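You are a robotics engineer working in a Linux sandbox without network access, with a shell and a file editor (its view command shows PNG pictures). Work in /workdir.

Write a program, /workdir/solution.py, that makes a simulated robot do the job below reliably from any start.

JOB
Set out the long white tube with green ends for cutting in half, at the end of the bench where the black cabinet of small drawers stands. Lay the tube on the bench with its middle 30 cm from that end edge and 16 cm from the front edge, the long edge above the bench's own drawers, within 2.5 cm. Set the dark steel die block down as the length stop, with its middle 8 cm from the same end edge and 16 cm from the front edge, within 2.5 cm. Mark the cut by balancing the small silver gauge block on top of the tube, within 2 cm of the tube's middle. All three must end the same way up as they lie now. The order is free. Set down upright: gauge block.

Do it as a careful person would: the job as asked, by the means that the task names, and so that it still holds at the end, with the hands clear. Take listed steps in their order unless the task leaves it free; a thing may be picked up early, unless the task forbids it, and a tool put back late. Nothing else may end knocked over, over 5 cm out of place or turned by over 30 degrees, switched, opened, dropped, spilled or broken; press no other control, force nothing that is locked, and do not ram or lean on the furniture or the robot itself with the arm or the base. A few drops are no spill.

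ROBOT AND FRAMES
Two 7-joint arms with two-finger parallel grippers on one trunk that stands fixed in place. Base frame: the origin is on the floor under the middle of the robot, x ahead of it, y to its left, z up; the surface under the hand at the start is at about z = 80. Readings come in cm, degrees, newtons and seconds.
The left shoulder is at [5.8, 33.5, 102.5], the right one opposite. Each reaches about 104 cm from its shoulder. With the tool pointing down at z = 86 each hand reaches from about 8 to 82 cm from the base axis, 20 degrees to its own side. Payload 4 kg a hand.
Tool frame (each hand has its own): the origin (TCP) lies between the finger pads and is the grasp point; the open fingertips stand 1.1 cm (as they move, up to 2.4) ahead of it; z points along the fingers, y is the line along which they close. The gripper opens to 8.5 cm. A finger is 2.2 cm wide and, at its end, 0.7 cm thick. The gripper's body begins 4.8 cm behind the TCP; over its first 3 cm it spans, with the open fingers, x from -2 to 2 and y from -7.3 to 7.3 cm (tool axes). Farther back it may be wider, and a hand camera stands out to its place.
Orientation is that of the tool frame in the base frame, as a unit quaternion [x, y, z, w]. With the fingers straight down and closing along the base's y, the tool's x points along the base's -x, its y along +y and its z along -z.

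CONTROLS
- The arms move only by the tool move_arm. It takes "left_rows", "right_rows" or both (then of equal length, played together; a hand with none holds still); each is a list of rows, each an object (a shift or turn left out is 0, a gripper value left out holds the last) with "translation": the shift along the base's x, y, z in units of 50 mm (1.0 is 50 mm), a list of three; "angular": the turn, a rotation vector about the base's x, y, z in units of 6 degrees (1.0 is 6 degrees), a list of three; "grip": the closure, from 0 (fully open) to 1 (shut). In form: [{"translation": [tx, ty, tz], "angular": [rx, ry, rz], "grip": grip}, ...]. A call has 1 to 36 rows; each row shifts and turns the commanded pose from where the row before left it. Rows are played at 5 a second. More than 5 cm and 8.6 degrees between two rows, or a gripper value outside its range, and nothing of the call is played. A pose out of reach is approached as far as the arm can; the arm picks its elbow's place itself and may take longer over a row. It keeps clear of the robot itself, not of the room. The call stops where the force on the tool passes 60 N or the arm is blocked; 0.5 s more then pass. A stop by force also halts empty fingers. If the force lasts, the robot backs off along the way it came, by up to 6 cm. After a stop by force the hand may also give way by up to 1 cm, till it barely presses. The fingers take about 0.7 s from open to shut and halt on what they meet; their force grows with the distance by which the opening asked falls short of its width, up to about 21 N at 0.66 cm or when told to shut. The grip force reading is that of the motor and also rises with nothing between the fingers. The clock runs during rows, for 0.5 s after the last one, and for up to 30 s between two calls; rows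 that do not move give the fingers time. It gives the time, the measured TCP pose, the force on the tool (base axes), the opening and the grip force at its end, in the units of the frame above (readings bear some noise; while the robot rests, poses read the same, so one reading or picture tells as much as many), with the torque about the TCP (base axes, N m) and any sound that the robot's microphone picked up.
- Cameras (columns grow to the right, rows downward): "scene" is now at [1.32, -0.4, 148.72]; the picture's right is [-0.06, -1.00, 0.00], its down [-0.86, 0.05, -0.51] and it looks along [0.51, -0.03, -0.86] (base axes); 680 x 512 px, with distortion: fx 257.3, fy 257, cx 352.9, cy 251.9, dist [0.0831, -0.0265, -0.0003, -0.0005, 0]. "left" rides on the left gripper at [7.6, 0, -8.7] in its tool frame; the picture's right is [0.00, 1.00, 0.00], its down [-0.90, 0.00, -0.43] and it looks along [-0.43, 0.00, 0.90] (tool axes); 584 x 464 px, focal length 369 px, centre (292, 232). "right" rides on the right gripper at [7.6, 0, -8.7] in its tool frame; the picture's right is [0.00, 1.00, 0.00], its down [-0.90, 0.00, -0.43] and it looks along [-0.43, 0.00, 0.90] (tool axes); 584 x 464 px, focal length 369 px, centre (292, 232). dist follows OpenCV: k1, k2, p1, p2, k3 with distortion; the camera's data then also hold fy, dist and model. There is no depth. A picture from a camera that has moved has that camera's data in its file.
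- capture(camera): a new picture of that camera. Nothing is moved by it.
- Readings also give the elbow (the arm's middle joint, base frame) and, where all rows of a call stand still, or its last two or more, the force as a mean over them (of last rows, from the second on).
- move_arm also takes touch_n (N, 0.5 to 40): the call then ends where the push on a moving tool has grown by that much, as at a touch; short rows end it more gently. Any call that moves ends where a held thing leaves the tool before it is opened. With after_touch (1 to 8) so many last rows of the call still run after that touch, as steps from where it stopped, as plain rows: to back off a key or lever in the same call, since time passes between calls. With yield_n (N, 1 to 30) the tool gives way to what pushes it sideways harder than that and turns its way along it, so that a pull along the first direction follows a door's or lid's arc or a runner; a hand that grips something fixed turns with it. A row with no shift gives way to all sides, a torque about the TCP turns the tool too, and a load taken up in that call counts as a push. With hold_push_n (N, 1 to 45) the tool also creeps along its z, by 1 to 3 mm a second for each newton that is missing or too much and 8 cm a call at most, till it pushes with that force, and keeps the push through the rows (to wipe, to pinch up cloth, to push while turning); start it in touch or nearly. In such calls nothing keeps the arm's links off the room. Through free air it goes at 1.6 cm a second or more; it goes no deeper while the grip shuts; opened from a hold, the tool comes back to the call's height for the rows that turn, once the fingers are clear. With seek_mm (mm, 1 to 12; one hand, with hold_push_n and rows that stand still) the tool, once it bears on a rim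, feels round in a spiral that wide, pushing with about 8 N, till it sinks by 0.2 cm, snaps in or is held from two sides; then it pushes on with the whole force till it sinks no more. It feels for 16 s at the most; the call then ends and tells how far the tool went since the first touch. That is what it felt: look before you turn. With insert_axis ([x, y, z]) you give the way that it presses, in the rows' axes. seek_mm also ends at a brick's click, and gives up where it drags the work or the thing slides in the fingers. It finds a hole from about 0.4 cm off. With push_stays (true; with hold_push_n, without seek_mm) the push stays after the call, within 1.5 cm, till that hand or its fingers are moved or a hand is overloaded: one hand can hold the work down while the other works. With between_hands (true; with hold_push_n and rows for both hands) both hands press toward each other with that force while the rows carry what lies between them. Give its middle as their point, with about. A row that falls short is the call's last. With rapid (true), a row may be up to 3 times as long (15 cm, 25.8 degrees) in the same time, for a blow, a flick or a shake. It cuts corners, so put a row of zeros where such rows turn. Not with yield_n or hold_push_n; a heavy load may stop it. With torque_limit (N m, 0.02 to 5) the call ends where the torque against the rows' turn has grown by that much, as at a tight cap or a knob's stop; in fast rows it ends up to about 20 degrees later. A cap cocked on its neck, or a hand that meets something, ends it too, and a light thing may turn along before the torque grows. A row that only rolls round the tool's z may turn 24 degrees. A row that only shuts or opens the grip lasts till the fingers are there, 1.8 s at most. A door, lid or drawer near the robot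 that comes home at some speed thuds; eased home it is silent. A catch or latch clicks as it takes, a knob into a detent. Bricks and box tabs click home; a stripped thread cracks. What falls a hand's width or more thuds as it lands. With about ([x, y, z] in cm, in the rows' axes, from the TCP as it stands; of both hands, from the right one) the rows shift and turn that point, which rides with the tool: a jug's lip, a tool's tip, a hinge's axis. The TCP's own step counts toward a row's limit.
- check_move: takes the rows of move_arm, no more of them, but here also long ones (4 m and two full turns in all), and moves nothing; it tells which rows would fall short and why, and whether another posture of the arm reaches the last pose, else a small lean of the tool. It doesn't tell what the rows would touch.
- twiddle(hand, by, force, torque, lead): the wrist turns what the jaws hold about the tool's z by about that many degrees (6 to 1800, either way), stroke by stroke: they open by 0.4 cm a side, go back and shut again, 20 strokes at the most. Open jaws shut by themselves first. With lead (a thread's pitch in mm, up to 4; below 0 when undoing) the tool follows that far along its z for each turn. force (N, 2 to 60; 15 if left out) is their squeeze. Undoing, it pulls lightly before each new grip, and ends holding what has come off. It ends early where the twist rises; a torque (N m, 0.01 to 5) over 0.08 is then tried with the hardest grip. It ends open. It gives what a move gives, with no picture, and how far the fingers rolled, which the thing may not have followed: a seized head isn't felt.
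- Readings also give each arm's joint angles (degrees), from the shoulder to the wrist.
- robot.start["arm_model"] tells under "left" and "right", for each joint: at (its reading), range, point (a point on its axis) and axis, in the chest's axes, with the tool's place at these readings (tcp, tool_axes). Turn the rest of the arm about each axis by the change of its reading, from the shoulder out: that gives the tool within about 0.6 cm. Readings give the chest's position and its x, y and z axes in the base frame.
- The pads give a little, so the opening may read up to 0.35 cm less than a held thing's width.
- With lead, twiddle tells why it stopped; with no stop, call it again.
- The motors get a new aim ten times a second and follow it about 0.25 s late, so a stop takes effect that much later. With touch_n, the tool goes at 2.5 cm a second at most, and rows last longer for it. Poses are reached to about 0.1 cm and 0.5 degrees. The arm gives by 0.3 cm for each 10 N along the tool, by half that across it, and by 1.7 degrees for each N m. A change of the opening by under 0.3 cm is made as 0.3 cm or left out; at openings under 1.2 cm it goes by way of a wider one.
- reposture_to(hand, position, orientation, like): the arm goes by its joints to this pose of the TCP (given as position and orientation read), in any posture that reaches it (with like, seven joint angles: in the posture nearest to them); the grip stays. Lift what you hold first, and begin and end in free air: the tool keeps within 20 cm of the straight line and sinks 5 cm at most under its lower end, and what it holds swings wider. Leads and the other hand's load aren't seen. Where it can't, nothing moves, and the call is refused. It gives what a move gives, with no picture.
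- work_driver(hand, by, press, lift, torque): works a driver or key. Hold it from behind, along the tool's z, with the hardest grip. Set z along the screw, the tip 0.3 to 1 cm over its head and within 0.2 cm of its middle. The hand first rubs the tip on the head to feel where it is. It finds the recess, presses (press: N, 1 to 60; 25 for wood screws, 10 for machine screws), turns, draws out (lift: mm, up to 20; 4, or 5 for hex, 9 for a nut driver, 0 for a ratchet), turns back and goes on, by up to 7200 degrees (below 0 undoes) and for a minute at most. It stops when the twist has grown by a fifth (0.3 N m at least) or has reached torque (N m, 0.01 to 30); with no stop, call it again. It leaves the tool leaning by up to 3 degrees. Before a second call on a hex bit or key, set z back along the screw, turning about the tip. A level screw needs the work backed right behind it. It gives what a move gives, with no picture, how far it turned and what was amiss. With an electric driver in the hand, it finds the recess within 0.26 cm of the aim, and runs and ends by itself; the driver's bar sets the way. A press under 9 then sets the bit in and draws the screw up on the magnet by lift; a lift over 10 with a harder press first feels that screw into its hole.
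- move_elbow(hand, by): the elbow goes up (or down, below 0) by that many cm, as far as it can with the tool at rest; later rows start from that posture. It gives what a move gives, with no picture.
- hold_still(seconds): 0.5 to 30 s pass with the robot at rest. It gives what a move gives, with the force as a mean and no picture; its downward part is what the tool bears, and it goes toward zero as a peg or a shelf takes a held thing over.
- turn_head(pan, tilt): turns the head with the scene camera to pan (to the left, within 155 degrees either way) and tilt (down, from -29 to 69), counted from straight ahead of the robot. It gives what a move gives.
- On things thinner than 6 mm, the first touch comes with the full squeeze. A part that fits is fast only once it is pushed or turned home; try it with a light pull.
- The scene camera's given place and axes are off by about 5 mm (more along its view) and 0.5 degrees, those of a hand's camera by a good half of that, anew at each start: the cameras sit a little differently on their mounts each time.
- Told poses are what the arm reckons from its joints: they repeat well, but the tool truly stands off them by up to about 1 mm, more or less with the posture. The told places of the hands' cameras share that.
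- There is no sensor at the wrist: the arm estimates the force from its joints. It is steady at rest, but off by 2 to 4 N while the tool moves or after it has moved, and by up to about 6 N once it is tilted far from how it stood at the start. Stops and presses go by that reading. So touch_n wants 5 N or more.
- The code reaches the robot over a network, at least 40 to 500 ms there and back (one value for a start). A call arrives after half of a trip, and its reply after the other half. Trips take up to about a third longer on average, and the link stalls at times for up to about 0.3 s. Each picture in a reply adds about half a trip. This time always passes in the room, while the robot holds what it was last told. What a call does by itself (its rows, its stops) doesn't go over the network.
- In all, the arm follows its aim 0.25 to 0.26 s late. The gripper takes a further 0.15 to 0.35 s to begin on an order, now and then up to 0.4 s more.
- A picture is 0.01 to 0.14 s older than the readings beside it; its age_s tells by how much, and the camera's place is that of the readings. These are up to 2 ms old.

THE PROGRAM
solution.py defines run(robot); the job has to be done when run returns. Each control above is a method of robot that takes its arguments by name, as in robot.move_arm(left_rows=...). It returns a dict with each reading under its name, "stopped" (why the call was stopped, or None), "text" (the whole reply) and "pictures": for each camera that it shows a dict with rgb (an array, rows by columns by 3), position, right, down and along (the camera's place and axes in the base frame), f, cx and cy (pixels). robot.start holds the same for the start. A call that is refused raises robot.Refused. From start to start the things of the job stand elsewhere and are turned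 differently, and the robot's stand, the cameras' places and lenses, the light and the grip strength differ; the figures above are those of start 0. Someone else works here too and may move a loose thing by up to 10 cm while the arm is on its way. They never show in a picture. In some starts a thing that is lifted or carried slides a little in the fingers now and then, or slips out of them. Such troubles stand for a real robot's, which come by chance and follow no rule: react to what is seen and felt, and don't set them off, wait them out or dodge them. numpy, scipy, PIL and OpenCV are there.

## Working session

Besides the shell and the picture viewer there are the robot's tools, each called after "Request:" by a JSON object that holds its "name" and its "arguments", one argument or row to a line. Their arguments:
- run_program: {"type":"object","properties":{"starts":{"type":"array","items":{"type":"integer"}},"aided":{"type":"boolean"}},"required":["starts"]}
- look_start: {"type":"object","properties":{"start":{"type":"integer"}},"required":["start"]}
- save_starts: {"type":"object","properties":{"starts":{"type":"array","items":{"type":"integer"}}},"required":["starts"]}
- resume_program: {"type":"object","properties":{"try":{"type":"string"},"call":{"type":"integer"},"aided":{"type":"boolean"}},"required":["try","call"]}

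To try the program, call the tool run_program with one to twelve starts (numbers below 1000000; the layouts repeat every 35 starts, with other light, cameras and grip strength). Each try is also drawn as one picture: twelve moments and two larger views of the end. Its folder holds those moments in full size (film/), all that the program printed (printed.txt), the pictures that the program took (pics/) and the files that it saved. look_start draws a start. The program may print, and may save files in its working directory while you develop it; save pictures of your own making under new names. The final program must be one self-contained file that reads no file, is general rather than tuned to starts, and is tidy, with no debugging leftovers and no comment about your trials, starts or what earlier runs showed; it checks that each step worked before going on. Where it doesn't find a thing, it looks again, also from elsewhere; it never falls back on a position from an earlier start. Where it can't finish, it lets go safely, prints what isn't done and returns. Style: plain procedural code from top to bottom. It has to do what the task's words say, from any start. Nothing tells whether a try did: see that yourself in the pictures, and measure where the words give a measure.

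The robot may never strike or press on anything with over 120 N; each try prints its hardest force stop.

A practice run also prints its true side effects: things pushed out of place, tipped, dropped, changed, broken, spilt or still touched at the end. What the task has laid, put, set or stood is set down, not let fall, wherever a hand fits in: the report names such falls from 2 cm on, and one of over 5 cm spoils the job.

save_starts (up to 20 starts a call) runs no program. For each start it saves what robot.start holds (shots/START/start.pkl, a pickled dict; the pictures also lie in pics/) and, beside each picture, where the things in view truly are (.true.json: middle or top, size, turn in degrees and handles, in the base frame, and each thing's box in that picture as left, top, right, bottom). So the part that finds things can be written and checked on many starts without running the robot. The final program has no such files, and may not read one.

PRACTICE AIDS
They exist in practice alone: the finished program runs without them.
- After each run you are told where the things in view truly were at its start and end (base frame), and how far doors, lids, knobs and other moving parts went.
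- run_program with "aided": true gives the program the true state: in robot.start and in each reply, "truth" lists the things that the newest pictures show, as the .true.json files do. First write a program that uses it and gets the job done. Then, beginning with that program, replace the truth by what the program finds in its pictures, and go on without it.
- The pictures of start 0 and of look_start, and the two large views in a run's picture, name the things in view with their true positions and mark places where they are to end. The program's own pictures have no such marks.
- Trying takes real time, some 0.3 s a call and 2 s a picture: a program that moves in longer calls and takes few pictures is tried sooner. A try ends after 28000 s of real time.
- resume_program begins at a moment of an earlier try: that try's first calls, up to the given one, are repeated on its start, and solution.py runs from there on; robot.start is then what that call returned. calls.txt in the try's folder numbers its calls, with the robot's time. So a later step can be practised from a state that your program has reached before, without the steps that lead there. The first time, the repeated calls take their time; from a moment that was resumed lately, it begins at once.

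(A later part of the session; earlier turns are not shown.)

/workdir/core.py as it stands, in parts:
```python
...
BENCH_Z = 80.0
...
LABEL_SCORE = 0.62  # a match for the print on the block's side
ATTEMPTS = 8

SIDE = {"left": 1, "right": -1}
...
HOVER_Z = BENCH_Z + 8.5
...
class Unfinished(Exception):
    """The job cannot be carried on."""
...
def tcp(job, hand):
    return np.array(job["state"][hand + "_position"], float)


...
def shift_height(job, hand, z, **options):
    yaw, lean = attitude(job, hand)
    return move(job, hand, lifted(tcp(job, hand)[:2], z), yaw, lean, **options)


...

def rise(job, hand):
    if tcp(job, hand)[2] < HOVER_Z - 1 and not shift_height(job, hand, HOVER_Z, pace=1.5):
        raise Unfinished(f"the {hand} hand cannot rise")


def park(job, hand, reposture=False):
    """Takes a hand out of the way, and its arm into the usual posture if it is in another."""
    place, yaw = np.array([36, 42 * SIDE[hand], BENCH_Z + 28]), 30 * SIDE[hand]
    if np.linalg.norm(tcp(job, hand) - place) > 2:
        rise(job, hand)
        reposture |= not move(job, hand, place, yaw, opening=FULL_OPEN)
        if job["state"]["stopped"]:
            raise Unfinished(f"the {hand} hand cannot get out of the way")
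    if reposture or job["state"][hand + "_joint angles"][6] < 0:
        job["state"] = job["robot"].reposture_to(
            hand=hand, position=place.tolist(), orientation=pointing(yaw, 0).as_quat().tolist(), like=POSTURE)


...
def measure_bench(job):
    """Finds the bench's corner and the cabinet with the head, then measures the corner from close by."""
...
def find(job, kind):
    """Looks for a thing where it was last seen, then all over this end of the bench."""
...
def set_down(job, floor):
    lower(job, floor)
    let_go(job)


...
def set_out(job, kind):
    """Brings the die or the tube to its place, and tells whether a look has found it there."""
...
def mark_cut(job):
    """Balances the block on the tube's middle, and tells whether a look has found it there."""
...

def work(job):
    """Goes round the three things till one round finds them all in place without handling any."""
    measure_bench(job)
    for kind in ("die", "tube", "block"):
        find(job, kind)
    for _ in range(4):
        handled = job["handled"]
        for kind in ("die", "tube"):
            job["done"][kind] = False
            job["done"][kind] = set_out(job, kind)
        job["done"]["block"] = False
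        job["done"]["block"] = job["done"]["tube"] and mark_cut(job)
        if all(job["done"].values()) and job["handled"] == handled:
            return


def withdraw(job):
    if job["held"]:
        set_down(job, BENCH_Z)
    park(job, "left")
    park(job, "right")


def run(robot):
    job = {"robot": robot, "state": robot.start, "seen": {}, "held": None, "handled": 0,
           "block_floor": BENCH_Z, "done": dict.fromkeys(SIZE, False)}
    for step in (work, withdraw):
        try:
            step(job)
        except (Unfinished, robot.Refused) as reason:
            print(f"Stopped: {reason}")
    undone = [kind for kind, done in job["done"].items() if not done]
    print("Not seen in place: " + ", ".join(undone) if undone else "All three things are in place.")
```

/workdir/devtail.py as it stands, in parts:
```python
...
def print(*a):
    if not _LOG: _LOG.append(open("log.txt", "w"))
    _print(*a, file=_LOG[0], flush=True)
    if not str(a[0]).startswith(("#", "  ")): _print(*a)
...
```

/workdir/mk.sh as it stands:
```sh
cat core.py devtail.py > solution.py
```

```bash
cd /workdir; python - <<'E'
s=open('core.py').read()
old=s[s.index('def rise('):s.index('def park(')]
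s=s.replace(old,'''def rise(job, hand):
    for _ in range(3):
        if tcp(job, hand)[2] > HOVER_Z - 1 or shift_height(job, hand, HOVER_Z, pace=1.5):
            return
    raise Unfinished(f"the {hand} hand cannot rise")


''')
old=s[s.index('def work('):]
s=s.replace(old,'''def withdraw(job):
    if job["held"]:
        set_down(job, BENCH_Z)
    park(job, "left")
    park(job, "right")


def work(job):
    """Goes round the three things till one round finds them all in place without handling any."""
    measure_bench(job)
    for kind in ORDER:
        find(job, kind)
    done = job["done"]
    for _ in range(ROUNDS):
        handled = job["handled"]
        for kind in ORDER:
            done[kind] = False
            try:
                done[kind] = (done["tube"] and mark_cut(job)) if kind == "block" else set_out(job, kind)
            except (Unfinished, job["robot"].Refused) as reason:
                print(f"Setback: {reason}")
                withdraw(job)
        if all(done.values()) and job["handled"] == handled:
            return


def run(robot):
    job = {"robot": robot, "state": robot.start, "seen": {}, "held": None, "handled": 0,
           "block_floor": BENCH_Z, "done": dict.fromkeys(ORDER, False)}
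    for step in (work, withdraw):
        try:
            step(job)
        except (Unfinished, robot.Refused) as reason:
            print(f"Stopped: {reason}")
    undone = [kind for kind, done in job["done"].items() if not done]
    print("Not seen in place: " + ", ".join(undone) if undone else "All three things are in place.")
''')
s=s.replace('ATTEMPTS = 8\n','ORDER = ("die", "tube", "block")\nROUNDS = 4\nATTEMPTS = 8\n')
open('core.py','w').write(s)
E
sh mk.sh; python -c "import solution"; python -m pyflakes core.py 2>&1 | head; awk 'length>120' core.py
```

```text
python3.13: No module named pyflakes
```

Request:
{"name": "run_program", "arguments": {
  "starts": [712,713,714,715,716,717,718,719,720,721,722,723],
  "aided": true
}}

```text
start 712: the program ran to its end; ended at 200 s after 83 calls; force stops 0; side effects: none; picture: runs/020_start712/film.png
truly, at the start (base frame, cm): shipping tube middle [55.3, 1.0, 80.7], turned 90.0 degrees; crimp die middle [45.2, -15.6, 81.9], turned 11.0 degrees; gauge block middle [46.6, 34.0, 81.0], turned 172.0 degrees; top left small parts cabinet drawer middle [81.5, 19.6, 104.8], slid to 0.0 (shut 0.0, open 12.5); second left small parts cabinet drawer middle [81.5, 19.6, 97.5], slid to 0.0 (shut 0.0, open 12.5); top second small parts cabinet drawer middle [81.5, 9.9, 104.8], slid to 0.0 (shut 0.0, open 12.5); top right small parts cabinet drawer middle [81.5, -9.5, 104.8], slid to 0.0 (shut 0.0, open 12.5); second right small parts cabinet drawer middle [81.5, -9.5, 97.5], slid to 0.0 (shut 0.0, open 12.5); second second small parts cabinet drawer middle [81.5, 9.9, 97.5], slid to 0.0 (shut 0.0, open 12.5); oil can middle [75.0, 35.0, 89.3], turned -90.0 degrees; third left small parts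 cabinet drawer middle [81.5, 19.6, 90.2], slid to 0.0 (shut 0.0, open 12.5); third right small parts cabinet drawer middle [81.5, -9.5, 90.2], slid to 0.0 (shut 0.0, open 12.5); rag middle [55.1, 44.5, 80.2], its own corners [[65.8, 41.8, 80.1], [65.7, 41.9, 80.3], [46.2, 38.7, 80.3], [46.1, 38.5, 80.1]], 59% lying open; third second small parts cabinet drawer middle [81.5, 9.9, 90.2], slid to 0.0 (shut 0.0, open 12.5); top third small parts cabinet drawer middle [81.5, 0.1, 104.8], slid to 0.0 (shut 0.0, open 12.5); second third small parts cabinet drawer middle [81.5, 0.1, 97.5], slid to 0.0 (shut 0.0, open 12.5)
truly, at the end (base frame, cm): shipping tube middle [35.6, 5.1, 80.7], turned 90.0 degrees; tool bench top [55.5, 85.0, 80.0], turned 90.0 degrees; crimp die middle [35.8, -16.8, 81.9], turned 0.0 degrees; gauge block middle [35.5, 5.2, 82.4], turned -90.0 degrees; tweezers middle [35.6, 55.0, 80.5], turned -90.0 degrees; demagnetiser run button middle [57.2, 55.8, 86.8], slid to -0.0 (shut 0.0, open 0.4); rag middle [55.1, 44.5, 80.2], its own corners [[65.8, 41.8, 80.1], [65.7, 41.9, 80.3], [46.2, 38.7, 80.3], [46.1, 38.5, 80.1]], 59% lying open; press punch middle [39.0, 74.7, 80.9], turned -90.0 degrees
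truly, parts that move: top left small parts cabinet drawer slides from 0 (shut) to 125 (open) mm: 0 at the start, 0 to 0 on the way, 0 at the end; second left small parts cabinet drawer slides from 0 (shut) to 125 (open) mm: 0 at the start, 0 to 0 on the way, 0 at the end; top second small parts cabinet drawer slides from 0 (shut) to 125 (open) mm: 0 at the start, 0 to 0 on the way, 0 at the end; top right small parts cabinet drawer slides from 0 (shut) to 125 (open) mm: 0 at the start, 0 to 0 on the way, 0 at the end; second right small parts cabinet drawer slides from 0 (shut) to 125 (open) mm: 0 at the start, 0 to 0 on the way, 0 at the end; second second small parts cabinet drawer slides from 0 (shut) to 125 (open) mm: 0 at the start, 0 to 0 on the way, 0 at the end; third left small parts cabinet drawer slides from 0 (shut) to 125 (open) mm: 0 at the start, 0 to 0 on the way, 0 at the end; third right small parts cabinet drawer slides from 0 (shut) to 125 (open) mm: 0 at the start, 0 to 0 on the way, 0 at the end
All three things are in place.

start 713: the program ran to its end; ended at 154 s after 79 calls; force stops 0; side effects: none; picture: runs/020_start713/film.png
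truly, at the start (base frame, cm): shipping tube middle [61.2, -3.5, 80.7], turned 90.0 degrees; crimp die middle [45.8, -21.3, 81.9], turned 146.0 degrees; gauge block middle [48.9, 17.8, 81.0], turned -143.0 degrees; top left small parts cabinet drawer middle [81.5, 14.6, 104.8], slid to 0.0 (shut 0.0, open 12.5); second left small parts cabinet drawer middle [81.5, 14.6, 97.5], slid to 0.0 (shut 0.0, open 12.5); oil can middle [75.0, 30.1, 89.3], turned -90.0 degrees; rag middle [55.1, 39.5, 80.2], its own corners [[65.8, 36.8, 80.1], [65.7, 36.9, 80.3], [46.2, 33.7, 80.3], [46.1, 33.5, 80.1]], 59% lying open; third left small parts cabinet drawer middle [81.5, 14.6, 90.2], slid to 0.0 (shut 0.0, open 12.5); top second small parts cabinet drawer middle [81.5, 4.9, 104.8], slid to 0.0 (shut 0.0, open 12.5); second second small parts cabinet drawer middle [81.5, 4.9, 97.5], slid to 0.0 (shut 0.0, open 12.5); third second small parts cabinet drawer middle [81.5, 4.9, 90.2], slid to 0.0 (shut 0.0, open 12.5); bottom left small parts cabinet drawer middle [81.5, 14.6, 82.9], slid to 0.0 (shut 0.0, open 12.5); demagnetiser run button middle [57.2, 50.8, 86.8], slid to -0.0 (shut 0.0, open 0.4); top third small parts cabinet drawer middle [81.5, -4.8, 104.8], slid to 0.0 (shut 0.0, open 12.5); second third small parts cabinet drawer middle [81.5, -4.8, 97.5], slid to 0.0 (shut 0.0, open 12.5); bottom second small parts cabinet drawer middle [81.5, 4.9, 82.9], slid to 0.0 (shut 0.0, open 12.5)
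truly, at the end (base frame, cm): shipping tube middle [35.5, 0.1, 80.7], turned 90.0 degrees; crimp die middle [35.5, -22.3, 81.9], turned 180.0 degrees; gauge block middle [35.6, 0.0, 82.4], turned -90.0 degrees; tweezers middle [34.6, 50.0, 80.5], turned -90.0 degrees; demagnetiser run button middle [57.2, 50.8, 86.8], slid to -0.0 (shut 0.0, open 0.4); rag middle [55.1, 39.5, 80.2], its own corners [[65.8, 36.8, 80.1], [65.7, 36.9, 80.3], [46.2, 33.7, 80.3], [46.1, 33.5, 80.1]], 59% lying open; press punch middle [39.0, 69.7, 80.9], turned -90.0 degrees; demagnetiser power switch middle [56.7, 71.8, 86.2], turned to 0.0 degrees (shut 0.0, open 90.0)
truly, parts that move: top left small parts cabinet drawer slides from 0 (shut) to 125 (open) mm: 0 at the start, 0 to 0 on the way, 0 at the end; second left small parts cabinet drawer slides from 0 (shut) to 125 (open) mm: 0 at the start, 0 to 0 on the way, 0 at the end; third left small parts cabinet drawer slides from 0 (shut) to 125 (open) mm: 0 at the start, 0 to 0 on the way, 0 at the end; top second small parts cabinet drawer slides from 0 (shut) to 125 (open) mm: 0 at the start, 0 to 0 on the way, 0 at the end; second second small parts cabinet drawer slides from 0 (shut) to 125 (open) mm: 0 at the start, 0 to 0 on the way, 0 at the end; third second small parts cabinet drawer slides from 0 (shut) to 125 (open) mm: 0 at the start, 0 to 0 on the way, 0 at the end; bottom left small parts cabinet drawer slides from 0 (shut) to 125 (open) mm: 0 at the start, 0 to 0 on the way, 0 at the end; demagnetiser run button slides from 0 (shut) to 4 (open) mm: -0 at the start, -0 to -0 on the way, -0 at the end
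All three things are in place.

start 714: the program ran to its end; ended at 152 s after 75 calls; force stops 0; side effects: none; picture: runs/020_start714/film.png
truly, at the start (base frame, cm): shipping tube middle [59.8, -6.3, 80.7], turned 90.0 degrees; crimp die middle [51.3, -24.6, 81.9], turned 89.0 degrees; gauge block middle [55.0, 20.6, 81.0], turned 23.0 degrees; top right small parts cabinet drawer middle [86.5, -14.5, 104.8], slid to 0.0 (shut 0.0, open 12.5); second right small parts cabinet drawer middle [86.5, -14.5, 97.5], slid to 0.0 (shut 0.0, open 12.5); third right small parts cabinet drawer middle [86.5, -14.5, 90.2], slid to 0.0 (shut 0.0, open 12.5); rag middle [60.1, 39.5, 80.2], its own corners [[70.8, 36.8, 80.1], [70.7, 36.9, 80.3], [51.2, 33.7, 80.3], [51.1, 33.5, 80.1]], 59% lying open; top third small parts cabinet drawer middle [86.5, -4.8, 104.8], slid to 0.0 (shut 0.0, open 12.5); second third small parts cabinet drawer middle [86.5, -4.8, 97.5], slid to 0.0 (shut 0.0, open 12.5); top left small parts cabinet drawer middle [86.5, 14.6, 104.8], slid to 0.0 (shut 0.0, open 12.5); top second small parts cabinet drawer middle [86.5, 4.9, 104.8], slid to 0.0 (shut 0.0, open 12.5); second left small parts cabinet drawer middle [86.5, 14.6, 97.5], slid to 0.0 (shut 0.0, open 12.5); bottom right small parts cabinet drawer middle [86.5, -14.5, 82.9], slid to 0.0 (shut 0.0, open 12.5); second second small parts cabinet drawer middle [86.5, 4.9, 97.5], slid to 0.0 (shut 0.0, open 12.5); third third small parts cabinet drawer middle [86.5, -4.8, 90.2], slid to 0.0 (shut 0.0, open 12.5); tool bench upper drawer middle [44.4, -3.0, 64.1], slid to 0.0 (shut 0.0, open 33.6)
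truly, at the end (base frame, cm): shipping tube middle [40.5, 0.1, 80.7], turned 90.0 degrees; crimp die middle [40.7, -21.9, 81.9], turned 91.0 degrees; gauge block middle [40.5, 0.1, 82.4], turned 91.0 degrees; tweezers middle [40.5, 50.0, 80.5], turned -90.0 degrees; demagnetiser run button middle [62.2, 50.8, 86.8], slid to -0.0 (shut 0.0, open 0.4); rag middle [60.1, 39.5, 80.2], its own corners [[70.8, 36.8, 80.1], [70.7, 36.9, 80.3], [51.2, 33.7, 80.3], [51.1, 33.5, 80.1]], 59% lying open; press punch middle [44.0, 69.7, 80.9], turned -90.0 degrees
truly, parts that move: top right small parts cabinet drawer slides from 0 (shut) to 125 (open) mm: 0 at the start, 0 to 0 on the way, 0 at the end; second right small parts cabinet drawer slides from 0 (shut) to 125 (open) mm: 0 at the start, 0 to 0 on the way, 0 at the end; third right small parts cabinet drawer slides from 0 (shut) to 125 (open) mm: 0 at the start, 0 to 0 on the way, 0 at the end; top third small parts cabinet drawer slides from 0 (shut) to 125 (open) mm: 0 at the start, 0 to 0 on the way, 0 at the end; second third small parts cabinet drawer slides from 0 (shut) to 125 (open) mm: 0 at the start, 0 to 0 on the way, 0 at the end; top left small parts cabinet drawer slides from 0 (shut) to 125 (open) mm: 0 at the start, 0 to 0 on the way, 0 at the end; top second small parts cabinet drawer slides from 0 (shut) to 125 (open) mm: 0 at the start, 0 to 0 on the way, 0 at the end; second left small parts cabinet drawer slides from 0 (shut) to 125 (open) mm: 0 at the start, 0 to 0 on the way, 0 at the end
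All three things are in place.

start 715: the program ran to its end; ended at 176 s after 74 calls; force stops 0; side effects: none; picture: runs/020_start715/film.png
truly, at the start (base frame, cm): shipping tube middle [54.7, -8.8, 80.7], turned 90.0 degrees; tool bench top [55.5, 75.0, 80.0], turned 90.0 degrees; crimp die middle [46.5, -29.3, 81.9], turned -129.0 degrees; gauge block middle [48.8, 17.6, 81.0], turned -158.0 degrees; top left small parts cabinet drawer middle [81.5, 9.6, 104.8], slid to 0.0 (shut 0.0, open 12.5); top right small parts cabinet drawer middle [81.5, -19.5, 104.8], slid to 0.0 (shut 0.0, open 12.5); top second small parts cabinet drawer middle [81.5, -0.1, 104.8], slid to 0.0 (shut 0.0, open 12.5); second left small parts cabinet drawer middle [81.5, 9.6, 97.5], slid to 0.0 (shut 0.0, open 12.5); rag middle [55.1, 34.5, 80.2], its own corners [[65.8, 31.8, 80.1], [65.7, 31.9, 80.3], [46.2, 28.7, 80.3], [46.1, 28.5, 80.1]], 59% lying open; second second small parts cabinet drawer middle [81.5, -0.1, 97.5], slid to 0.0 (shut 0.0, open 12.5); second right small parts cabinet drawer middle [81.5, -19.5, 97.5], slid to 0.0 (shut 0.0, open 12.5); oil can middle [75.0, 25.1, 89.3], turned -90.0 degrees; third left small parts cabinet drawer middle [81.5, 9.6, 90.2], slid to 0.0 (shut 0.0, open 12.5); top third small parts cabinet drawer middle [81.5, -9.8, 104.8], slid to 0.0 (shut 0.0, open 12.5); third second small parts cabinet drawer middle [81.5, -0.1, 90.2], slid to 0.0 (shut 0.0, open 12.5); third right small parts cabinet drawer middle [81.5, -19.5, 90.2], slid to 0.0 (shut 0.0, open 12.5)
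truly, at the end (base frame, cm): shipping tube middle [36.5, -5.0, 80.7], turned 90.0 degrees; tool bench top [55.5, 75.0, 80.0], turned 90.0 degrees; crimp die middle [36.4, -26.7, 81.9], turned -90.0 degrees; gauge block middle [36.4, -5.0, 82.4], turned -90.0 degrees; tweezers middle [34.6, 45.9, 80.5], turned -90.0 degrees; demagnetiser run button middle [57.2, 45.8, 86.8], slid to -0.0 (shut 0.0, open 0.4); rag middle [55.1, 34.5, 80.2], its own corners [[65.8, 31.8, 80.1], [65.7, 31.9, 80.3], [46.2, 28.7, 80.3], [46.1, 28.5, 80.1]], 59% lying open; press punch middle [39.0, 64.7, 80.9], turned -90.0 degrees; demagnetiser power switch middle [56.7, 66.8, 86.2], turned to 0.0 degrees (shut 0.0, open 90.0)
truly, parts that move: top left small parts cabinet drawer slides from 0 (shut) to 125 (open) mm: 0 at the start, 0 to 0 on the way, 0 at the end; top right small parts cabinet drawer slides from 0 (shut) to 125 (open) mm: 0 at the start, 0 to 0 on the way, 0 at the end; top second small parts cabinet drawer slides from 0 (shut) to 125 (open) mm: 0 at the start, 0 to 0 on the way, 0 at the end; second left small parts cabinet drawer slides from 0 (shut) to 125 (open) mm: 0 at the start, 0 to 0 on the way, 0 at the end; second second small parts cabinet drawer slides from 0 (shut) to 125 (open) mm: 0 at the start, 0 to 0 on the way, 0 at the end; second right small parts cabinet drawer slides from 0 (shut) to 125 (open) mm: 0 at the start, 0 to 0 on the way, 0 at the end; third left small parts cabinet drawer slides from 0 (shut) to 125 (open) mm: 0 at the start, 0 to 0 on the way, 0 at the end; top third small parts cabinet drawer slides from 0 (shut) to 125 (open) mm: 0 at the start, 0 to 0 on the way, 0 at the end
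All three things are in place.

start 716: the program ran to its end; ended at 182 s after 74 calls; force stops 0; side effects: none; picture: runs/020_start716/film.png
truly, at the start (base frame, cm): shipping tube middle [59.1, -1.2, 80.7], turned 90.0 degrees; tool bench top [60.5, 85.0, 80.0], turned 90.0 degrees; crimp die middle [51.9, -14.5, 81.9], turned -75.0 degrees; gauge block middle [51.6, 25.6, 81.0], turned 161.0 degrees; rag middle [60.1, 44.5, 80.2], its own corners [[70.8, 41.8, 80.1], [70.7, 41.9, 80.3], [51.2, 38.7, 80.3], [51.1, 38.5, 80.1]], 59% lying open; top left small parts cabinet drawer middle [86.5, 19.6, 104.8], slid to 0.0 (shut 0.0, open 12.5); second left small parts cabinet drawer middle [86.5, 19.6, 97.5], slid to 0.0 (shut 0.0, open 12.5); top second small parts cabinet drawer middle [86.5, 9.9, 104.8], slid to 0.0 (shut 0.0, open 12.5); oil can middle [80.0, 35.1, 89.3], turned -90.0 degrees; second second small parts cabinet drawer middle [86.5, 9.9, 97.5], slid to 0.0 (shut 0.0, open 12.5); third left small parts cabinet drawer middle [86.5, 19.6, 90.2], slid to 0.0 (shut 0.0, open 12.5); third second small parts cabinet drawer middle [86.5, 9.9, 90.2], slid to 0.0 (shut 0.0, open 12.5); demagnetiser run button middle [62.2, 55.8, 86.8], slid to -0.0 (shut 0.0, open 0.4); top third small parts cabinet drawer middle [86.5, 0.2, 104.8], slid to 0.0 (shut 0.0, open 12.5); second third small parts cabinet drawer middle [86.5, 0.2, 97.5], slid to 0.0 (shut 0.0, open 12.5); bottom left small parts cabinet drawer middle [86.5, 19.6, 82.9], slid to 0.0 (shut 0.0, open 12.5)
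truly, at the end (base frame, cm): shipping tube middle [41.5, 4.8, 80.7], turned 89.0 degrees; crimp die middle [41.3, -16.9, 81.9], turned -90.0 degrees; gauge block middle [41.5, 4.5, 82.4], turned -90.0 degrees; tweezers middle [37.7, 55.0, 80.5], turned -90.0 degrees; demagnetiser run button middle [62.2, 55.8, 86.8], slid to -0.0 (shut 0.0, open 0.4); rag middle [60.1, 44.5, 80.2], its own corners [[70.8, 41.8, 80.1], [70.7, 41.9, 80.3], [51.2, 38.7, 80.3], [51.1, 38.5, 80.1]], 59% lying open; press punch middle [44.0, 74.7, 80.9], turned -90.0 degrees
truly, parts that move: top left small parts cabinet drawer slides from 0 (shut) to 125 (open) mm: 0 at the start, 0 to 0 on the way, 0 at the end; second left small parts cabinet drawer slides from 0 (shut) to 125 (open) mm: 0 at the start, 0 to 0 on the way, 0 at the end; top second small parts cabinet drawer slides from 0 (shut) to 125 (open) mm: 0 at the start, 0 to 0 on the way, 0 at the end; second second small parts cabinet drawer slides from 0 (shut) to 125 (open) mm: 0 at the start, 0 to 0 on the way, 0 at the end; third left small parts cabinet drawer slides from 0 (shut) to 125 (open) mm: 0 at the start, 0 to 0 on the way, 0 at the end; third second small parts cabinet drawer slides from 0 (shut) to 125 (open) mm: 0 at the start, 0 to 0 on the way, 0 at the end; demagnetiser run button slides from 0 (shut) to 4 (open) mm: -0 at the start, -0 to -0 on the way, -0 at the end; top third small parts cabinet drawer slides from 0 (shut) to 125 (open) mm: 0 at the start, 0 to 0 on the way, 0 at the end
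All three things are in place.

start 717: the program ran to its end; ended at 216 s after 94 calls; force stops 0; side effects: none; picture: runs/020_start717/film.png
truly, at the start (base frame, cm): shipping tube middle [65.7, -7.0, 80.7], turned 90.0 degrees; tool bench top [65.5, 80.0, 80.0], turned 90.0 degrees; crimp die middle [55.8, -22.3, 81.9], turned 89.0 degrees; gauge block middle [57.6, 22.7, 81.0], turned -130.0 degrees; rag middle [65.1, 39.6, 80.2], its own corners [[75.8, 36.8, 80.1], [75.7, 36.9, 80.3], [56.2, 33.7, 80.3], [56.1, 33.5, 80.1]], 59% lying open; tool bench upper drawer middle [49.4, -3.0, 64.1], slid to 0.0 (shut 0.0, open 33.6)
truly, at the end (base frame, cm): shipping tube middle [45.3, 0.3, 80.7], turned 90.0 degrees; crimp die middle [45.6, -21.6, 81.9], turned 90.0 degrees; gauge block middle [45.4, 0.0, 82.4], turned -90.0 degrees; tweezers middle [46.4, 50.0, 80.5], turned -90.0 degrees; demagnetiser run button middle [67.2, 50.8, 86.8], slid to -0.0 (shut 0.0, open 0.4); rag middle [65.1, 39.6, 80.2], its own corners [[75.8, 36.8, 80.1], [75.7, 36.9, 80.3], [56.2, 33.7, 80.3], [56.1, 33.5, 80.1]], 59% lying open; press punch middle [49.0, 69.7, 80.9], turned -90.0 degrees
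truly, parts that move: tool bench upper drawer slides from 0 (shut) to 336 (open) mm: 0 at the start, 0 to 0 on the way, 0 at the end; demagnetiser run button slides from 0 (shut) to 4 (open) mm: -0 at the start, -0 to -0 on the way, -0 at the end; top right small parts cabinet drawer slides from 0 (shut) to 125 (open) mm: 0 at the start, 0 to 0 on the way, 0 at the end; second right small parts cabinet drawer slides from 0 (shut) to 125 (open) mm: 0 at the start, 0 to 0 on the way, 0 at the end; top third small parts cabinet drawer slides from 0 (shut) to 125 (open) mm: 0 at the start, 0 to 0 on the way, 0 at the end; second third small parts cabinet drawer slides from 0 (shut) to 125 (open) mm: 0 at the start, 0 to 0 on the way, 0 at the end; third right small parts cabinet drawer slides from 0 (shut) to 125 (open) mm: 0 at the start, 0 to 0 on the way, 0 at the end; third third small parts cabinet drawer slides from 0 (shut) to 125 (open) mm: 0 at the start, 0 to 0 on the way, 0 at the end
All three things are in place.

start 718: the program ran to its end; ended at 159 s after 74 calls; force stops 0; side effects: none; picture: runs/020_start718/film.png
truly, at the start (base frame, cm): shipping tube middle [59.5, -9.5, 80.7], turned 90.0 degrees; tool bench top [60.5, 75.0, 80.0], turned 90.0 degrees; crimp die middle [53.3, -32.5, 81.9], turned 159.0 degrees; gauge block middle [53.0, 17.4, 81.0], turned 153.0 degrees; top right small parts cabinet drawer middle [86.5, -19.5, 104.8], slid to 0.0 (shut 0.0, open 12.5); tool bench upper drawer middle [44.4, -8.0, 64.1], slid to 0.0 (shut 0.0, open 33.6); second right small parts cabinet drawer middle [86.5, -19.5, 97.5], slid to 0.0 (shut 0.0, open 12.5); top third small parts cabinet drawer middle [86.5, -9.8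, 104.8], slid to 0.0 (shut 0.0, open 12.5)
truly, at the end (base frame, cm): shipping tube middle [41.5, -4.8, 80.7], turned 90.0 degrees; tool bench top [60.5, 75.0, 80.0], turned 90.0 degrees; crimp die middle [40.9, -26.9, 81.9], turned 180.0 degrees; gauge block middle [41.6, -4.6, 82.4], turned 90.0 degrees; tweezers middle [39.6, 43.6, 80.5], turned -90.0 degrees; demagnetiser run button middle [62.2, 45.8, 86.8], slid to -0.0 (shut 0.0, open 0.4); press punch middle [44.0, 64.7, 80.9], turned -90.0 degrees; rag middle [60.1, 34.5, 80.2], its own corners [[70.8, 31.8, 80.1], [70.7, 31.9, 80.3], [51.2, 28.7, 80.3], [51.1, 28.5, 80.1]], 59% lying open; demagnetiser power switch middle [61.7, 66.8, 86.2], turned to 0.0 degrees (shut 0.0, open 90.0)
truly, parts that move: top right small parts cabinet drawer slides from 0 (shut) to 125 (open) mm: 0 at the start, 0 to 0 on the way, 0 at the end; tool bench upper drawer slides from 0 (shut) to 336 (open) mm: 0 at the start, 0 to 0 on the way, 0 at the end; second right small parts cabinet drawer slides from 0 (shut) to 125 (open) mm: 0 at the start, 0 to 0 on the way, 0 at the end; top third small parts cabinet drawer slides from 0 (shut) to 125 (open) mm: 0 at the start, 0 to 0 on the way, 0 at the end; demagnetiser run button slides from 0 (shut) to 4 (open) mm: -0 at the start, -0 to -0 on the way, -0 at the end; demagnetiser power switch turns from 0 (shut) to 90 (open) degrees: 0 at the start, 0 to 0 on the way, 0 at the end; second third small parts cabinet drawer slides from 0 (shut) to 125 (open) mm: 0 at the start, 0 to 0 on the way, 0 at the end; third right small parts cabinet drawer slides from 0 (shut) to 125 (open) mm: 0 at the start, 0 to 0 on the way, 0 at the end
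All three things are in place.

start 719: the program ran to its end; ended at 389 s after 156 calls; force stops 0; side effects: none; picture: runs/020_start719/film.png
truly, at the start (base frame, cm): shipping tube middle [53.7, -9.4, 80.7], turned 90.0 degrees; tool bench top [55.5, 75.0, 80.0], turned 90.0 degrees; crimp die middle [45.7, -28.2, 81.9], turned -136.0 degrees; gauge block middle [47.6, 12.9, 81.0], turned 55.0 degrees; top left small parts cabinet drawer middle [81.5, 9.6, 104.8], slid to 0.0 (shut 0.0, open 12.5); rag middle [55.1, 34.5, 80.2], its own corners [[65.8, 31.8, 80.1], [65.7, 31.9, 80.3], [46.2, 28.7, 80.3], [46.1, 28.5, 80.1]], 59% lying open; top right small parts cabinet drawer middle [81.5, -19.5, 104.8], slid to 0.0 (shut 0.0, open 12.5); second left small parts cabinet drawer middle [81.5, 9.6, 97.5], slid to 0.0 (shut 0.0, open 12.5); top second small parts cabinet drawer middle [81.5, -0.1, 104.8], slid to 0.0 (shut 0.0, open 12.5); second second small parts cabinet drawer middle [81.5, -0.1, 97.5], slid to 0.0 (shut 0.0, open 12.5); oil can middle [75.0, 25.1, 89.3], turned -90.0 degrees; second right small parts cabinet drawer middle [81.5, -19.5, 97.5], slid to 0.0 (shut 0.0, open 12.5); third left small parts cabinet drawer middle [81.5, 9.6, 90.2], slid to 0.0 (shut 0.0, open 12.5); third second small parts cabinet drawer middle [81.5, -0.1, 90.2], slid to 0.0 (shut 0.0, open 12.5); top third small parts cabinet drawer middle [81.5, -9.8, 104.8], slid to 0.0 (shut 0.0, open 12.5); third right small parts cabinet drawer middle [81.5, -19.5, 90.2], slid to 0.0 (shut 0.0, open 12.5)
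truly, at the end (base frame, cm): shipping tube middle [36.0, -4.8, 80.7], turned 90.0 degrees; crimp die middle [36.1, -26.8, 81.9], turned 180.0 degrees; gauge block middle [36.1, -4.8, 82.4], turned 90.0 degrees; tweezers middle [32.8, 45.0, 80.5], turned -90.0 degrees; demagnetiser run button middle [57.2, 45.8, 86.8], slid to -0.0 (shut 0.0, open 0.4); rag middle [55.1, 34.5, 80.2], its own corners [[65.8, 31.8, 80.1], [65.7, 31.9, 80.3], [46.2, 28.7, 80.3], [46.1, 28.5, 80.1]], 59% lying open; press punch middle [39.0, 64.7, 80.9], turned -90.0 degrees; demagnetiser power switch middle [56.7, 66.8, 86.2], turned to 0.0 degrees (shut 0.0, open 90.0)
truly, parts that move: top left small parts cabinet drawer slides from 0 (shut) to 125 (open) mm: 0 at the start, 0 to 0 on the way, 0 at the end; top right small parts cabinet drawer slides from 0 (shut) to 125 (open) mm: 0 at the start, 0 to 0 on the way, 0 at the end; second left small parts cabinet drawer slides from 0 (shut) to 125 (open) mm: 0 at the start, 0 to 0 on the way, 0 at the end; top second small parts cabinet drawer slides from 0 (shut) to 125 (open) mm: 0 at the start, 0 to 0 on the way, 0 at the end; second second small parts cabinet drawer slides from 0 (shut) to 125 (open) mm: 0 at the start, 0 to 0 on the way, 0 at the end; second right small parts cabinet drawer slides from 0 (shut) to 125 (open) mm: 0 at the start, 0 to 0 on the way, 0 at the end; third left small parts cabinet drawer slides from 0 (shut) to 125 (open) mm: 0 at the start, 0 to 0 on the way, 0 at the end; third second small parts cabinet drawer slides from 0 (shut) to 125 (open) mm: 0 at the start, 0 to 0 on the way, 0 at the end
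All three things are in place.

start 720: the program ran to its end; ended at 163 s after 74 calls; force stops 0; side effects: none; picture: runs/020_start720/film.png
truly, at the start (base frame, cm): shipping tube middle [65.7, -5.8, 80.7], turned 90.0 degrees; tool bench top [60.5, 80.0, 80.0], turned 90.0 degrees; crimp die middle [50.4, -20.3, 81.9], turned 13.0 degrees; gauge block middle [51.6, 27.8, 81.0], turned 177.0 degrees; rag middle [60.1, 39.5, 80.2], its own corners [[70.8, 36.8, 80.1], [70.7, 36.9, 80.3], [51.2, 33.7, 80.3], [51.1, 33.5, 80.1]], 59% lying open; tweezers middle [39.6, 50.0, 80.5], turned -90.0 degrees; demagnetiser run button middle [62.2, 50.8, 86.8], slid to -0.0 (shut 0.0, open 0.4); top left small parts cabinet drawer middle [86.5, 14.6, 104.8], slid to 0.0 (shut 0.0, open 12.5); oil can middle [80.0, 30.1, 89.3], turned -90.0 degrees; second left small parts cabinet drawer middle [86.5, 14.6, 97.5], slid to 0.0 (shut 0.0, open 12.5)
truly, at the end (base frame, cm): shipping tube middle [40.7, 0.1, 80.7], turned 91.0 degrees; crimp die middle [41.0, -21.7, 81.9], turned 0.0 degrees; gauge block middle [40.7, 0.4, 82.4], turned -89.0 degrees; tweezers middle [39.6, 50.0, 80.5], turned -90.0 degrees; demagnetiser run button middle [62.2, 50.8, 86.8], slid to -0.0 (shut 0.0, open 0.4); rag middle [60.1, 39.5, 80.2], its own corners [[70.8, 36.8, 80.1], [70.7, 36.9, 80.3], [51.2, 33.7, 80.3], [51.1, 33.5, 80.1]], 59% lying open; press punch middle [44.0, 69.7, 80.9], turned -90.0 degrees; demagnetiser power switch middle [61.7, 71.8, 86.2], turned to 0.0 degrees (shut 0.0, open 90.0)
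truly, parts that move: demagnetiser run button slides from 0 (shut) to 4 (open) mm: -0 at the start, -0 to -0 on the way, -0 at the end; top left small parts cabinet drawer slides from 0 (shut) to 125 (open) mm: 0 at the start, 0 to 0 on the way, 0 at the end; second left small parts cabinet drawer slides from 0 (shut) to 125 (open) mm: 0 at the start, 0 to 0 on the way, 0 at the end; tool bench upper drawer slides from 0 (shut) to 336 (open) mm: 0 at the start, 0 to 0 on the way, 0 at the end; top right small parts cabinet drawer slides from 0 (shut) to 125 (open) mm: 0 at the start, 0 to 0 on the way, 0 at the end; second right small parts cabinet drawer slides from 0 (shut) to 125 (open) mm: 0 at the start, 0 to 0 on the way, 0 at the end; top third small parts cabinet drawer slides from 0 (shut) to 125 (open) mm: 0 at the start, 0 to 0 on the way, 0 at the end; second third small parts cabinet drawer slides from 0 (shut) to 125 (open) mm: 0 at the start, 0 to 0 on the way, 0 at the end
All three things are in place.

start 721: the program ran to its end; ended at 185 s after 74 calls; force stops 0; side effects: none; picture: runs/020_start721/film.png
truly, at the start (base frame, cm): shipping tube middle [63.4, -1.9, 80.7], turned 90.0 degrees; crimp die middle [46.4, -16.5, 81.9], turned 35.0 degrees; gauge block middle [45.1, 22.1, 81.0], turned 133.0 degrees; top left small parts cabinet drawer middle [81.5, 19.6, 104.8], slid to 0.0 (shut 0.0, open 12.5); top second small parts cabinet drawer middle [81.5, 9.9, 104.8], slid to 0.0 (shut 0.0, open 12.5); second left small parts cabinet drawer middle [81.5, 19.6, 97.5], slid to 0.0 (shut 0.0, open 12.5); rag middle [55.1, 44.5, 80.2], its own corners [[65.8, 41.8, 80.1], [65.7, 41.9, 80.3], [46.2, 38.7, 80.3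], [46.1, 38.5, 80.1]], 59% lying open; second second small parts cabinet drawer middle [81.5, 9.9, 97.5], slid to 0.0 (shut 0.0, open 12.5); top right small parts cabinet drawer middle [81.5, -9.5, 104.8], slid to 0.0 (shut 0.0, open 12.5); oil can middle [75.0, 35.0, 89.3], turned -90.0 degrees; third left small parts cabinet drawer middle [81.5, 19.6, 90.2], slid to 0.0 (shut 0.0, open 12.5); top third small parts cabinet drawer middle [81.5, 0.1, 104.8], slid to 0.0 (shut 0.0, open 12.5); third second small parts cabinet drawer middle [81.5, 9.9, 90.2], slid to 0.0 (shut 0.0, open 12.5); second right small parts cabinet drawer middle [81.5, -9.5, 97.5], slid to 0.0 (shut 0.0, open 12.5); second third small parts cabinet drawer middle [81.5, 0.1, 97.5], slid to 0.0 (shut 0.0, open 12.5)
truly, at the end (base frame, cm): shipping tube middle [35.8, 5.1, 80.7], turned 90.0 degrees; tool bench top [55.5, 85.0, 80.0], turned 90.0 degrees; crimp die middle [36.0, -16.6, 81.9], turned 0.0 degrees; gauge block middle [35.7, 5.3, 82.4], turned 90.0 degrees; tweezers middle [34.6, 56.8, 80.5], turned -90.0 degrees; demagnetiser run button middle [57.2, 55.8, 86.8], slid to -0.0 (shut 0.0, open 0.4); rag middle [55.1, 44.5, 80.2], its own corners [[65.8, 41.8, 80.1], [65.7, 41.9, 80.3], [46.2, 38.7, 80.3], [46.1, 38.5, 80.1]], 59% lying open; press punch middle [39.0, 74.7, 80.9], turned -90.0 degrees
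truly, parts that move: top left small parts cabinet drawer slides from 0 (shut) to 125 (open) mm: 0 at the start, 0 to 0 on the way, 0 at the end; top second small parts cabinet drawer slides from 0 (shut) to 125 (open) mm: 0 at the start, 0 to 0 on the way, 0 at the end; second left small parts cabinet drawer slides from 0 (shut) to 125 (open) mm: 0 at the start, 0 to 0 on the way, 0 at the end; second second small parts cabinet drawer slides from 0 (shut) to 125 (open) mm: 0 at the start, 0 to 0 on the way, 0 at the end; top right small parts cabinet drawer slides from 0 (shut) to 125 (open) mm: 0 at the start, 0 to 0 on the way, 0 at the end; third left small parts cabinet drawer slides from 0 (shut) to 125 (open) mm: 0 at the start, 0 to 0 on the way, 0 at the end; top third small parts cabinet drawer slides from 0 (shut) to 125 (open) mm: 0 at the start, 0 to 0 on the way, 0 at the end; third second small parts cabinet drawer slides from 0 (shut) to 125 (open) mm: 0 at the start, 0 to 0 on the way, 0 at the end
All three things are in place.

start 722: the program ran to its end; ended at 236 s after 98 calls; force stops 0; side effects: none; picture: runs/020_start722/film.png
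truly, at the start (base frame, cm): shipping tube middle [74.1, -5.5, 80.7], turned 90.0 degrees; crimp die middle [53.6, -25.7, 81.9], turned -36.0 degrees; gauge block middle [52.8, 22.5, 81.0], turned 41.0 degrees; top left small parts cabinet drawer middle [86.5, 14.6, 104.8], slid to 0.0 (shut 0.0, open 12.5); top right small parts cabinet drawer middle [86.5, -14.5, 104.8], slid to 0.0 (shut 0.0, open 12.5); top second small parts cabinet drawer middle [86.5, 4.9, 104.8], slid to 0.0 (shut 0.0, open 12.5); second right small parts cabinet drawer middle [86.5, -14.5, 97.5], slid to 0.0 (shut 0.0, open 12.5); second left small parts cabinet drawer middle [86.5, 14.6, 97.5], slid to 0.0 (shut 0.0, open 12.5); second second small parts cabinet drawer middle [86.5, 4.9, 97.5], slid to 0.0 (shut 0.0, open 12.5); top third small parts cabinet drawer middle [86.5, -4.8, 104.8], slid to 0.0 (shut 0.0, open 12.5)
truly, at the end (base frame, cm): shipping tube middle [41.0, 0.0, 80.7], turned 90.0 degrees; crimp die middle [41.0, -22.3, 81.9], turned 0.0 degrees; gauge block middle [40.9, 0.2, 82.4], turned 90.0 degrees; tweezers middle [41.0, 50.0, 80.5], turned -90.0 degrees; demagnetiser run button middle [62.2, 50.8, 86.8], slid to -0.0 (shut 0.0, open 0.4); rag middle [60.1, 39.5, 80.2], its own corners [[70.8, 36.8, 80.1], [70.7, 36.9, 80.3], [51.2, 33.7, 80.3], [51.1, 33.5, 80.1]], 59% lying open; press punch middle [44.0, 69.7, 80.9], turned -90.0 degrees
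truly, parts that move: top left small parts cabinet drawer slides from 0 (shut) to 125 (open) mm: 0 at the start, 0 to 0 on the way, 0 at the end; top right small parts cabinet drawer slides from 0 (shut) to 125 (open) mm: 0 at the start, 0 to 0 on the way, 0 at the end; top second small parts cabinet drawer slides from 0 (shut) to 125 (open) mm: 0 at the start, 0 to 0 on the way, 0 at the end; second right small parts cabinet drawer slides from 0 (shut) to 125 (open) mm: 0 at the start, 0 to 0 on the way, 0 at the end; second left small parts cabinet drawer slides from 0 (shut) to 125 (open) mm: 0 at the start, 0 to 0 on the way, 0 at the end; second second small parts cabinet drawer slides from 0 (shut) to 125 (open) mm: 0 at the start, 0 to 0 on the way, 0 at the end; top third small parts cabinet drawer slides from 0 (shut) to 125 (open) mm: 0 at the start, 0 to 0 on the way, 0 at the end; demagnetiser run button slides from 0 (shut) to 4 (open) mm: -0 at the start, -0 to -0 on the way, -0 at the end
All three things are in place.

start 723: the program ran to its end; ended at 217 s after 99 calls; force stops 0; side effects: none; picture: runs/020_start723/film.png
truly, at the start (base frame, cm): shipping tube middle [61.1, -8.3, 80.7], turned 90.0 degrees; tool bench top [65.5, 75.0, 80.0], turned 90.0 degrees; crimp die middle [60.9, -30.3, 81.9], turned 41.0 degrees; gauge block middle [57.2, 19.9, 81.0], turned -40.0 degrees; rag middle [65.1, 34.6, 80.2], its own corners [[75.8, 31.8, 80.1], [75.7, 31.9, 80.3], [56.2, 28.7, 80.3], [56.1, 28.5, 80.1]], 59% lying open
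truly, at the end (base frame, cm): shipping tube middle [46.1, -4.9, 80.7], turned 91.0 degrees; tool bench top [65.5, 75.0, 80.0], turned 90.0 degrees; crimp die middle [46.7, -26.9, 81.9], turned 0.0 degrees; gauge block middle [46.2, -5.2, 82.4], turned -89.0 degrees; tweezers middle [44.6, 45.0, 80.5], turned -90.0 degrees; demagnetiser run button middle [67.2, 45.8, 86.8], slid to -0.0 (shut 0.0, open 0.4); press punch middle [49.0, 64.7, 80.9], turned -90.0 degrees; rag middle [65.1, 34.6, 80.2], its own corners [[75.8, 31.8, 80.1], [75.7, 31.9, 80.3], [56.2, 28.7, 80.3], [56.1, 28.5, 80.1]], 59% lying open
truly, parts that move: demagnetiser run button slides from 0 (shut) to 4 (open) mm: -0 at the start, -0 to -0 on the way, -0 at the end; tool bench upper drawer slides from 0 (shut) to 336 (open) mm: 0 at the start, 0 to 0 on the way, 0 at the end; top right small parts cabinet drawer slides from 0 (shut) to 125 (open) mm: 0 at the start, 0 to 0 on the way, 0 at the end; second right small parts cabinet drawer slides from 0 (shut) to 125 (open) mm: 0 at the start, 0 to 0 on the way, 0 at the end; top third small parts cabinet drawer slides from 0 (shut) to 125 (open) mm: 0 at the start, 0 to 0 on the way, 0 at the end; second third small parts cabinet drawer slides from 0 (shut) to 125 (open) mm: 0 at the start, 0 to 0 on the way, 0 at the end; third right small parts cabinet drawer slides from 0 (shut) to 125 (open) mm: 0 at the start, 0 to 0 on the way, 0 at the end; third third small parts cabinet drawer slides from 0 (shut) to 125 (open) mm: 0 at the start, 0 to 0 on the way, 0 at the end
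All three things are in place.
```

```bash
cd /workdir; python summ.py '020*' | cut -c1-420; grep -l Setback runs/020*/log.txt
```

```text
020_start712 calls 83 picks 4 | All three things are in place. | #21 SLIP; #22 carry False | die [0.92, 0.89, 0.88, 0.89, 0.9, 0.89, 0.89] block [0.74, 0.28, 0.21, 0.82, 0.78, 0.78, 0.8, 0.78, 0.83]
020_start713 calls 79 picks 3 | All three things are in place. | #17 die moved [ 1.2 -1.6  0. ]; #17 die moved [ 1.3 -1.8  0. ]; #19 die moved [ 1.2 -1.6  0. ] | die [0.89, 0.86, 0.86, 0.84, 0.89, 0.88, 0.89] block [0.73, 0.26, 0.26, 0.76, 0.76, 0.73, 0.76, 0.67, 0.76]
020_start714 calls 75 picks 3 | All three things are in place. |  | die [0.92, 0.94, 0.91, 0.94, 0.95] block [0.68, 0.33, 0.29, 0.77, 0.76, 0.62, 0.71, 0.62, 0.64]
020_start715 calls 74 picks 3 | All three things are in place. |  | die [0.87, 0.93, 0.91, 0.88, 0.9] block [0.77, 0.19, 0.22, 0.81, 0.79, 0.69, 0.77, 0.76, 0.78]
020_start716 calls 74 picks 3 | All three things are in place. |  | die [0.89, 0.86, 0.89, 0.82, 0.85] block [0.7, 0.3, 0.33, 0.75, 0.78, 0.74, 0.85, 0.64, 0.78]
020_start717 calls 94 picks 5 | All three things are in place. | #35 SLIP; #36 carry False; #45 SLIP; #46 carry False | die [0.9, 0.88, 0.86, 0.87, 0.88] block [0.75, 0.27, 0.26, 0.72, 0.86, 0.72, 0.7, 0.73, 0.7]
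020_start718 calls 74 picks 3 | All three things are in place. |  | die [0.93, 0.91, 0.92, 0.92, 0.92] block [0.67, 0.28, 0.21, 0.68, 0.7, 0.71, 0.71, 0.59, 0.72]
020_start719 calls 156 picks 9 | All three things are in place. | #21 SLIP; #24 carry False; #32 SLIP; #45 SLIP; #46 carry False; #74 SLIP; #75 carry False; #91 SLIP; #92 carry False; #106 SLIP | die [0.89, 0.92, 0.91, 0.91, 0.89, 0.92, 0.92] block [0.61, 0.28, 0.31, 0.61, 0.77, 0.34, 0.33, 0.6, 0.74, 0.49, 0.25, 0.31, 0.81, 0.8, 0.32, 0.32]
020_start720 calls 74 picks 3 | All three things are in place. |  | die [0.93, 0.91, 0.9, 0.91, 0.92] block [0.69, 0.25, 0.14, 0.75, 0.71, 0.61, 0.77, 0.5, 0.78]
020_start721 calls 74 picks 3 | All three things are in place. |  | die [0.9, 0.89, 0.92, 0.87, 0.89] block [0.8, 0.07, 0.25, 0.65, 0.56, 0.67, 0.72, 0.6, 0.74]
020_start722 calls 98 picks 3 | All three things are in place. | #10 spot_tube None; #13 spot_tube None; #16 spot_tube None; #18 spot_tube None; #21 spot_tube None | die [0.95, 0.94, 0.92, 0.94, 0.94] block [0.76, 0.27, 0.28, 0.71, 0.74, 0.64, 0.82, 0.74, 0.83]
020_start723 calls 99 picks 5 | All three things are in place. | #35 SLIP; #36 carry False; #64 SLIP; #65 carry False | die [0.94, 0.92, 0.9, 0.92, 0.92] block [0.78, 0.25, 0.29, 0.74, 0.86, 0.32, 0.26, 0.85, 0.82, 0.76, 0.84, 0.78, 0.87]
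```

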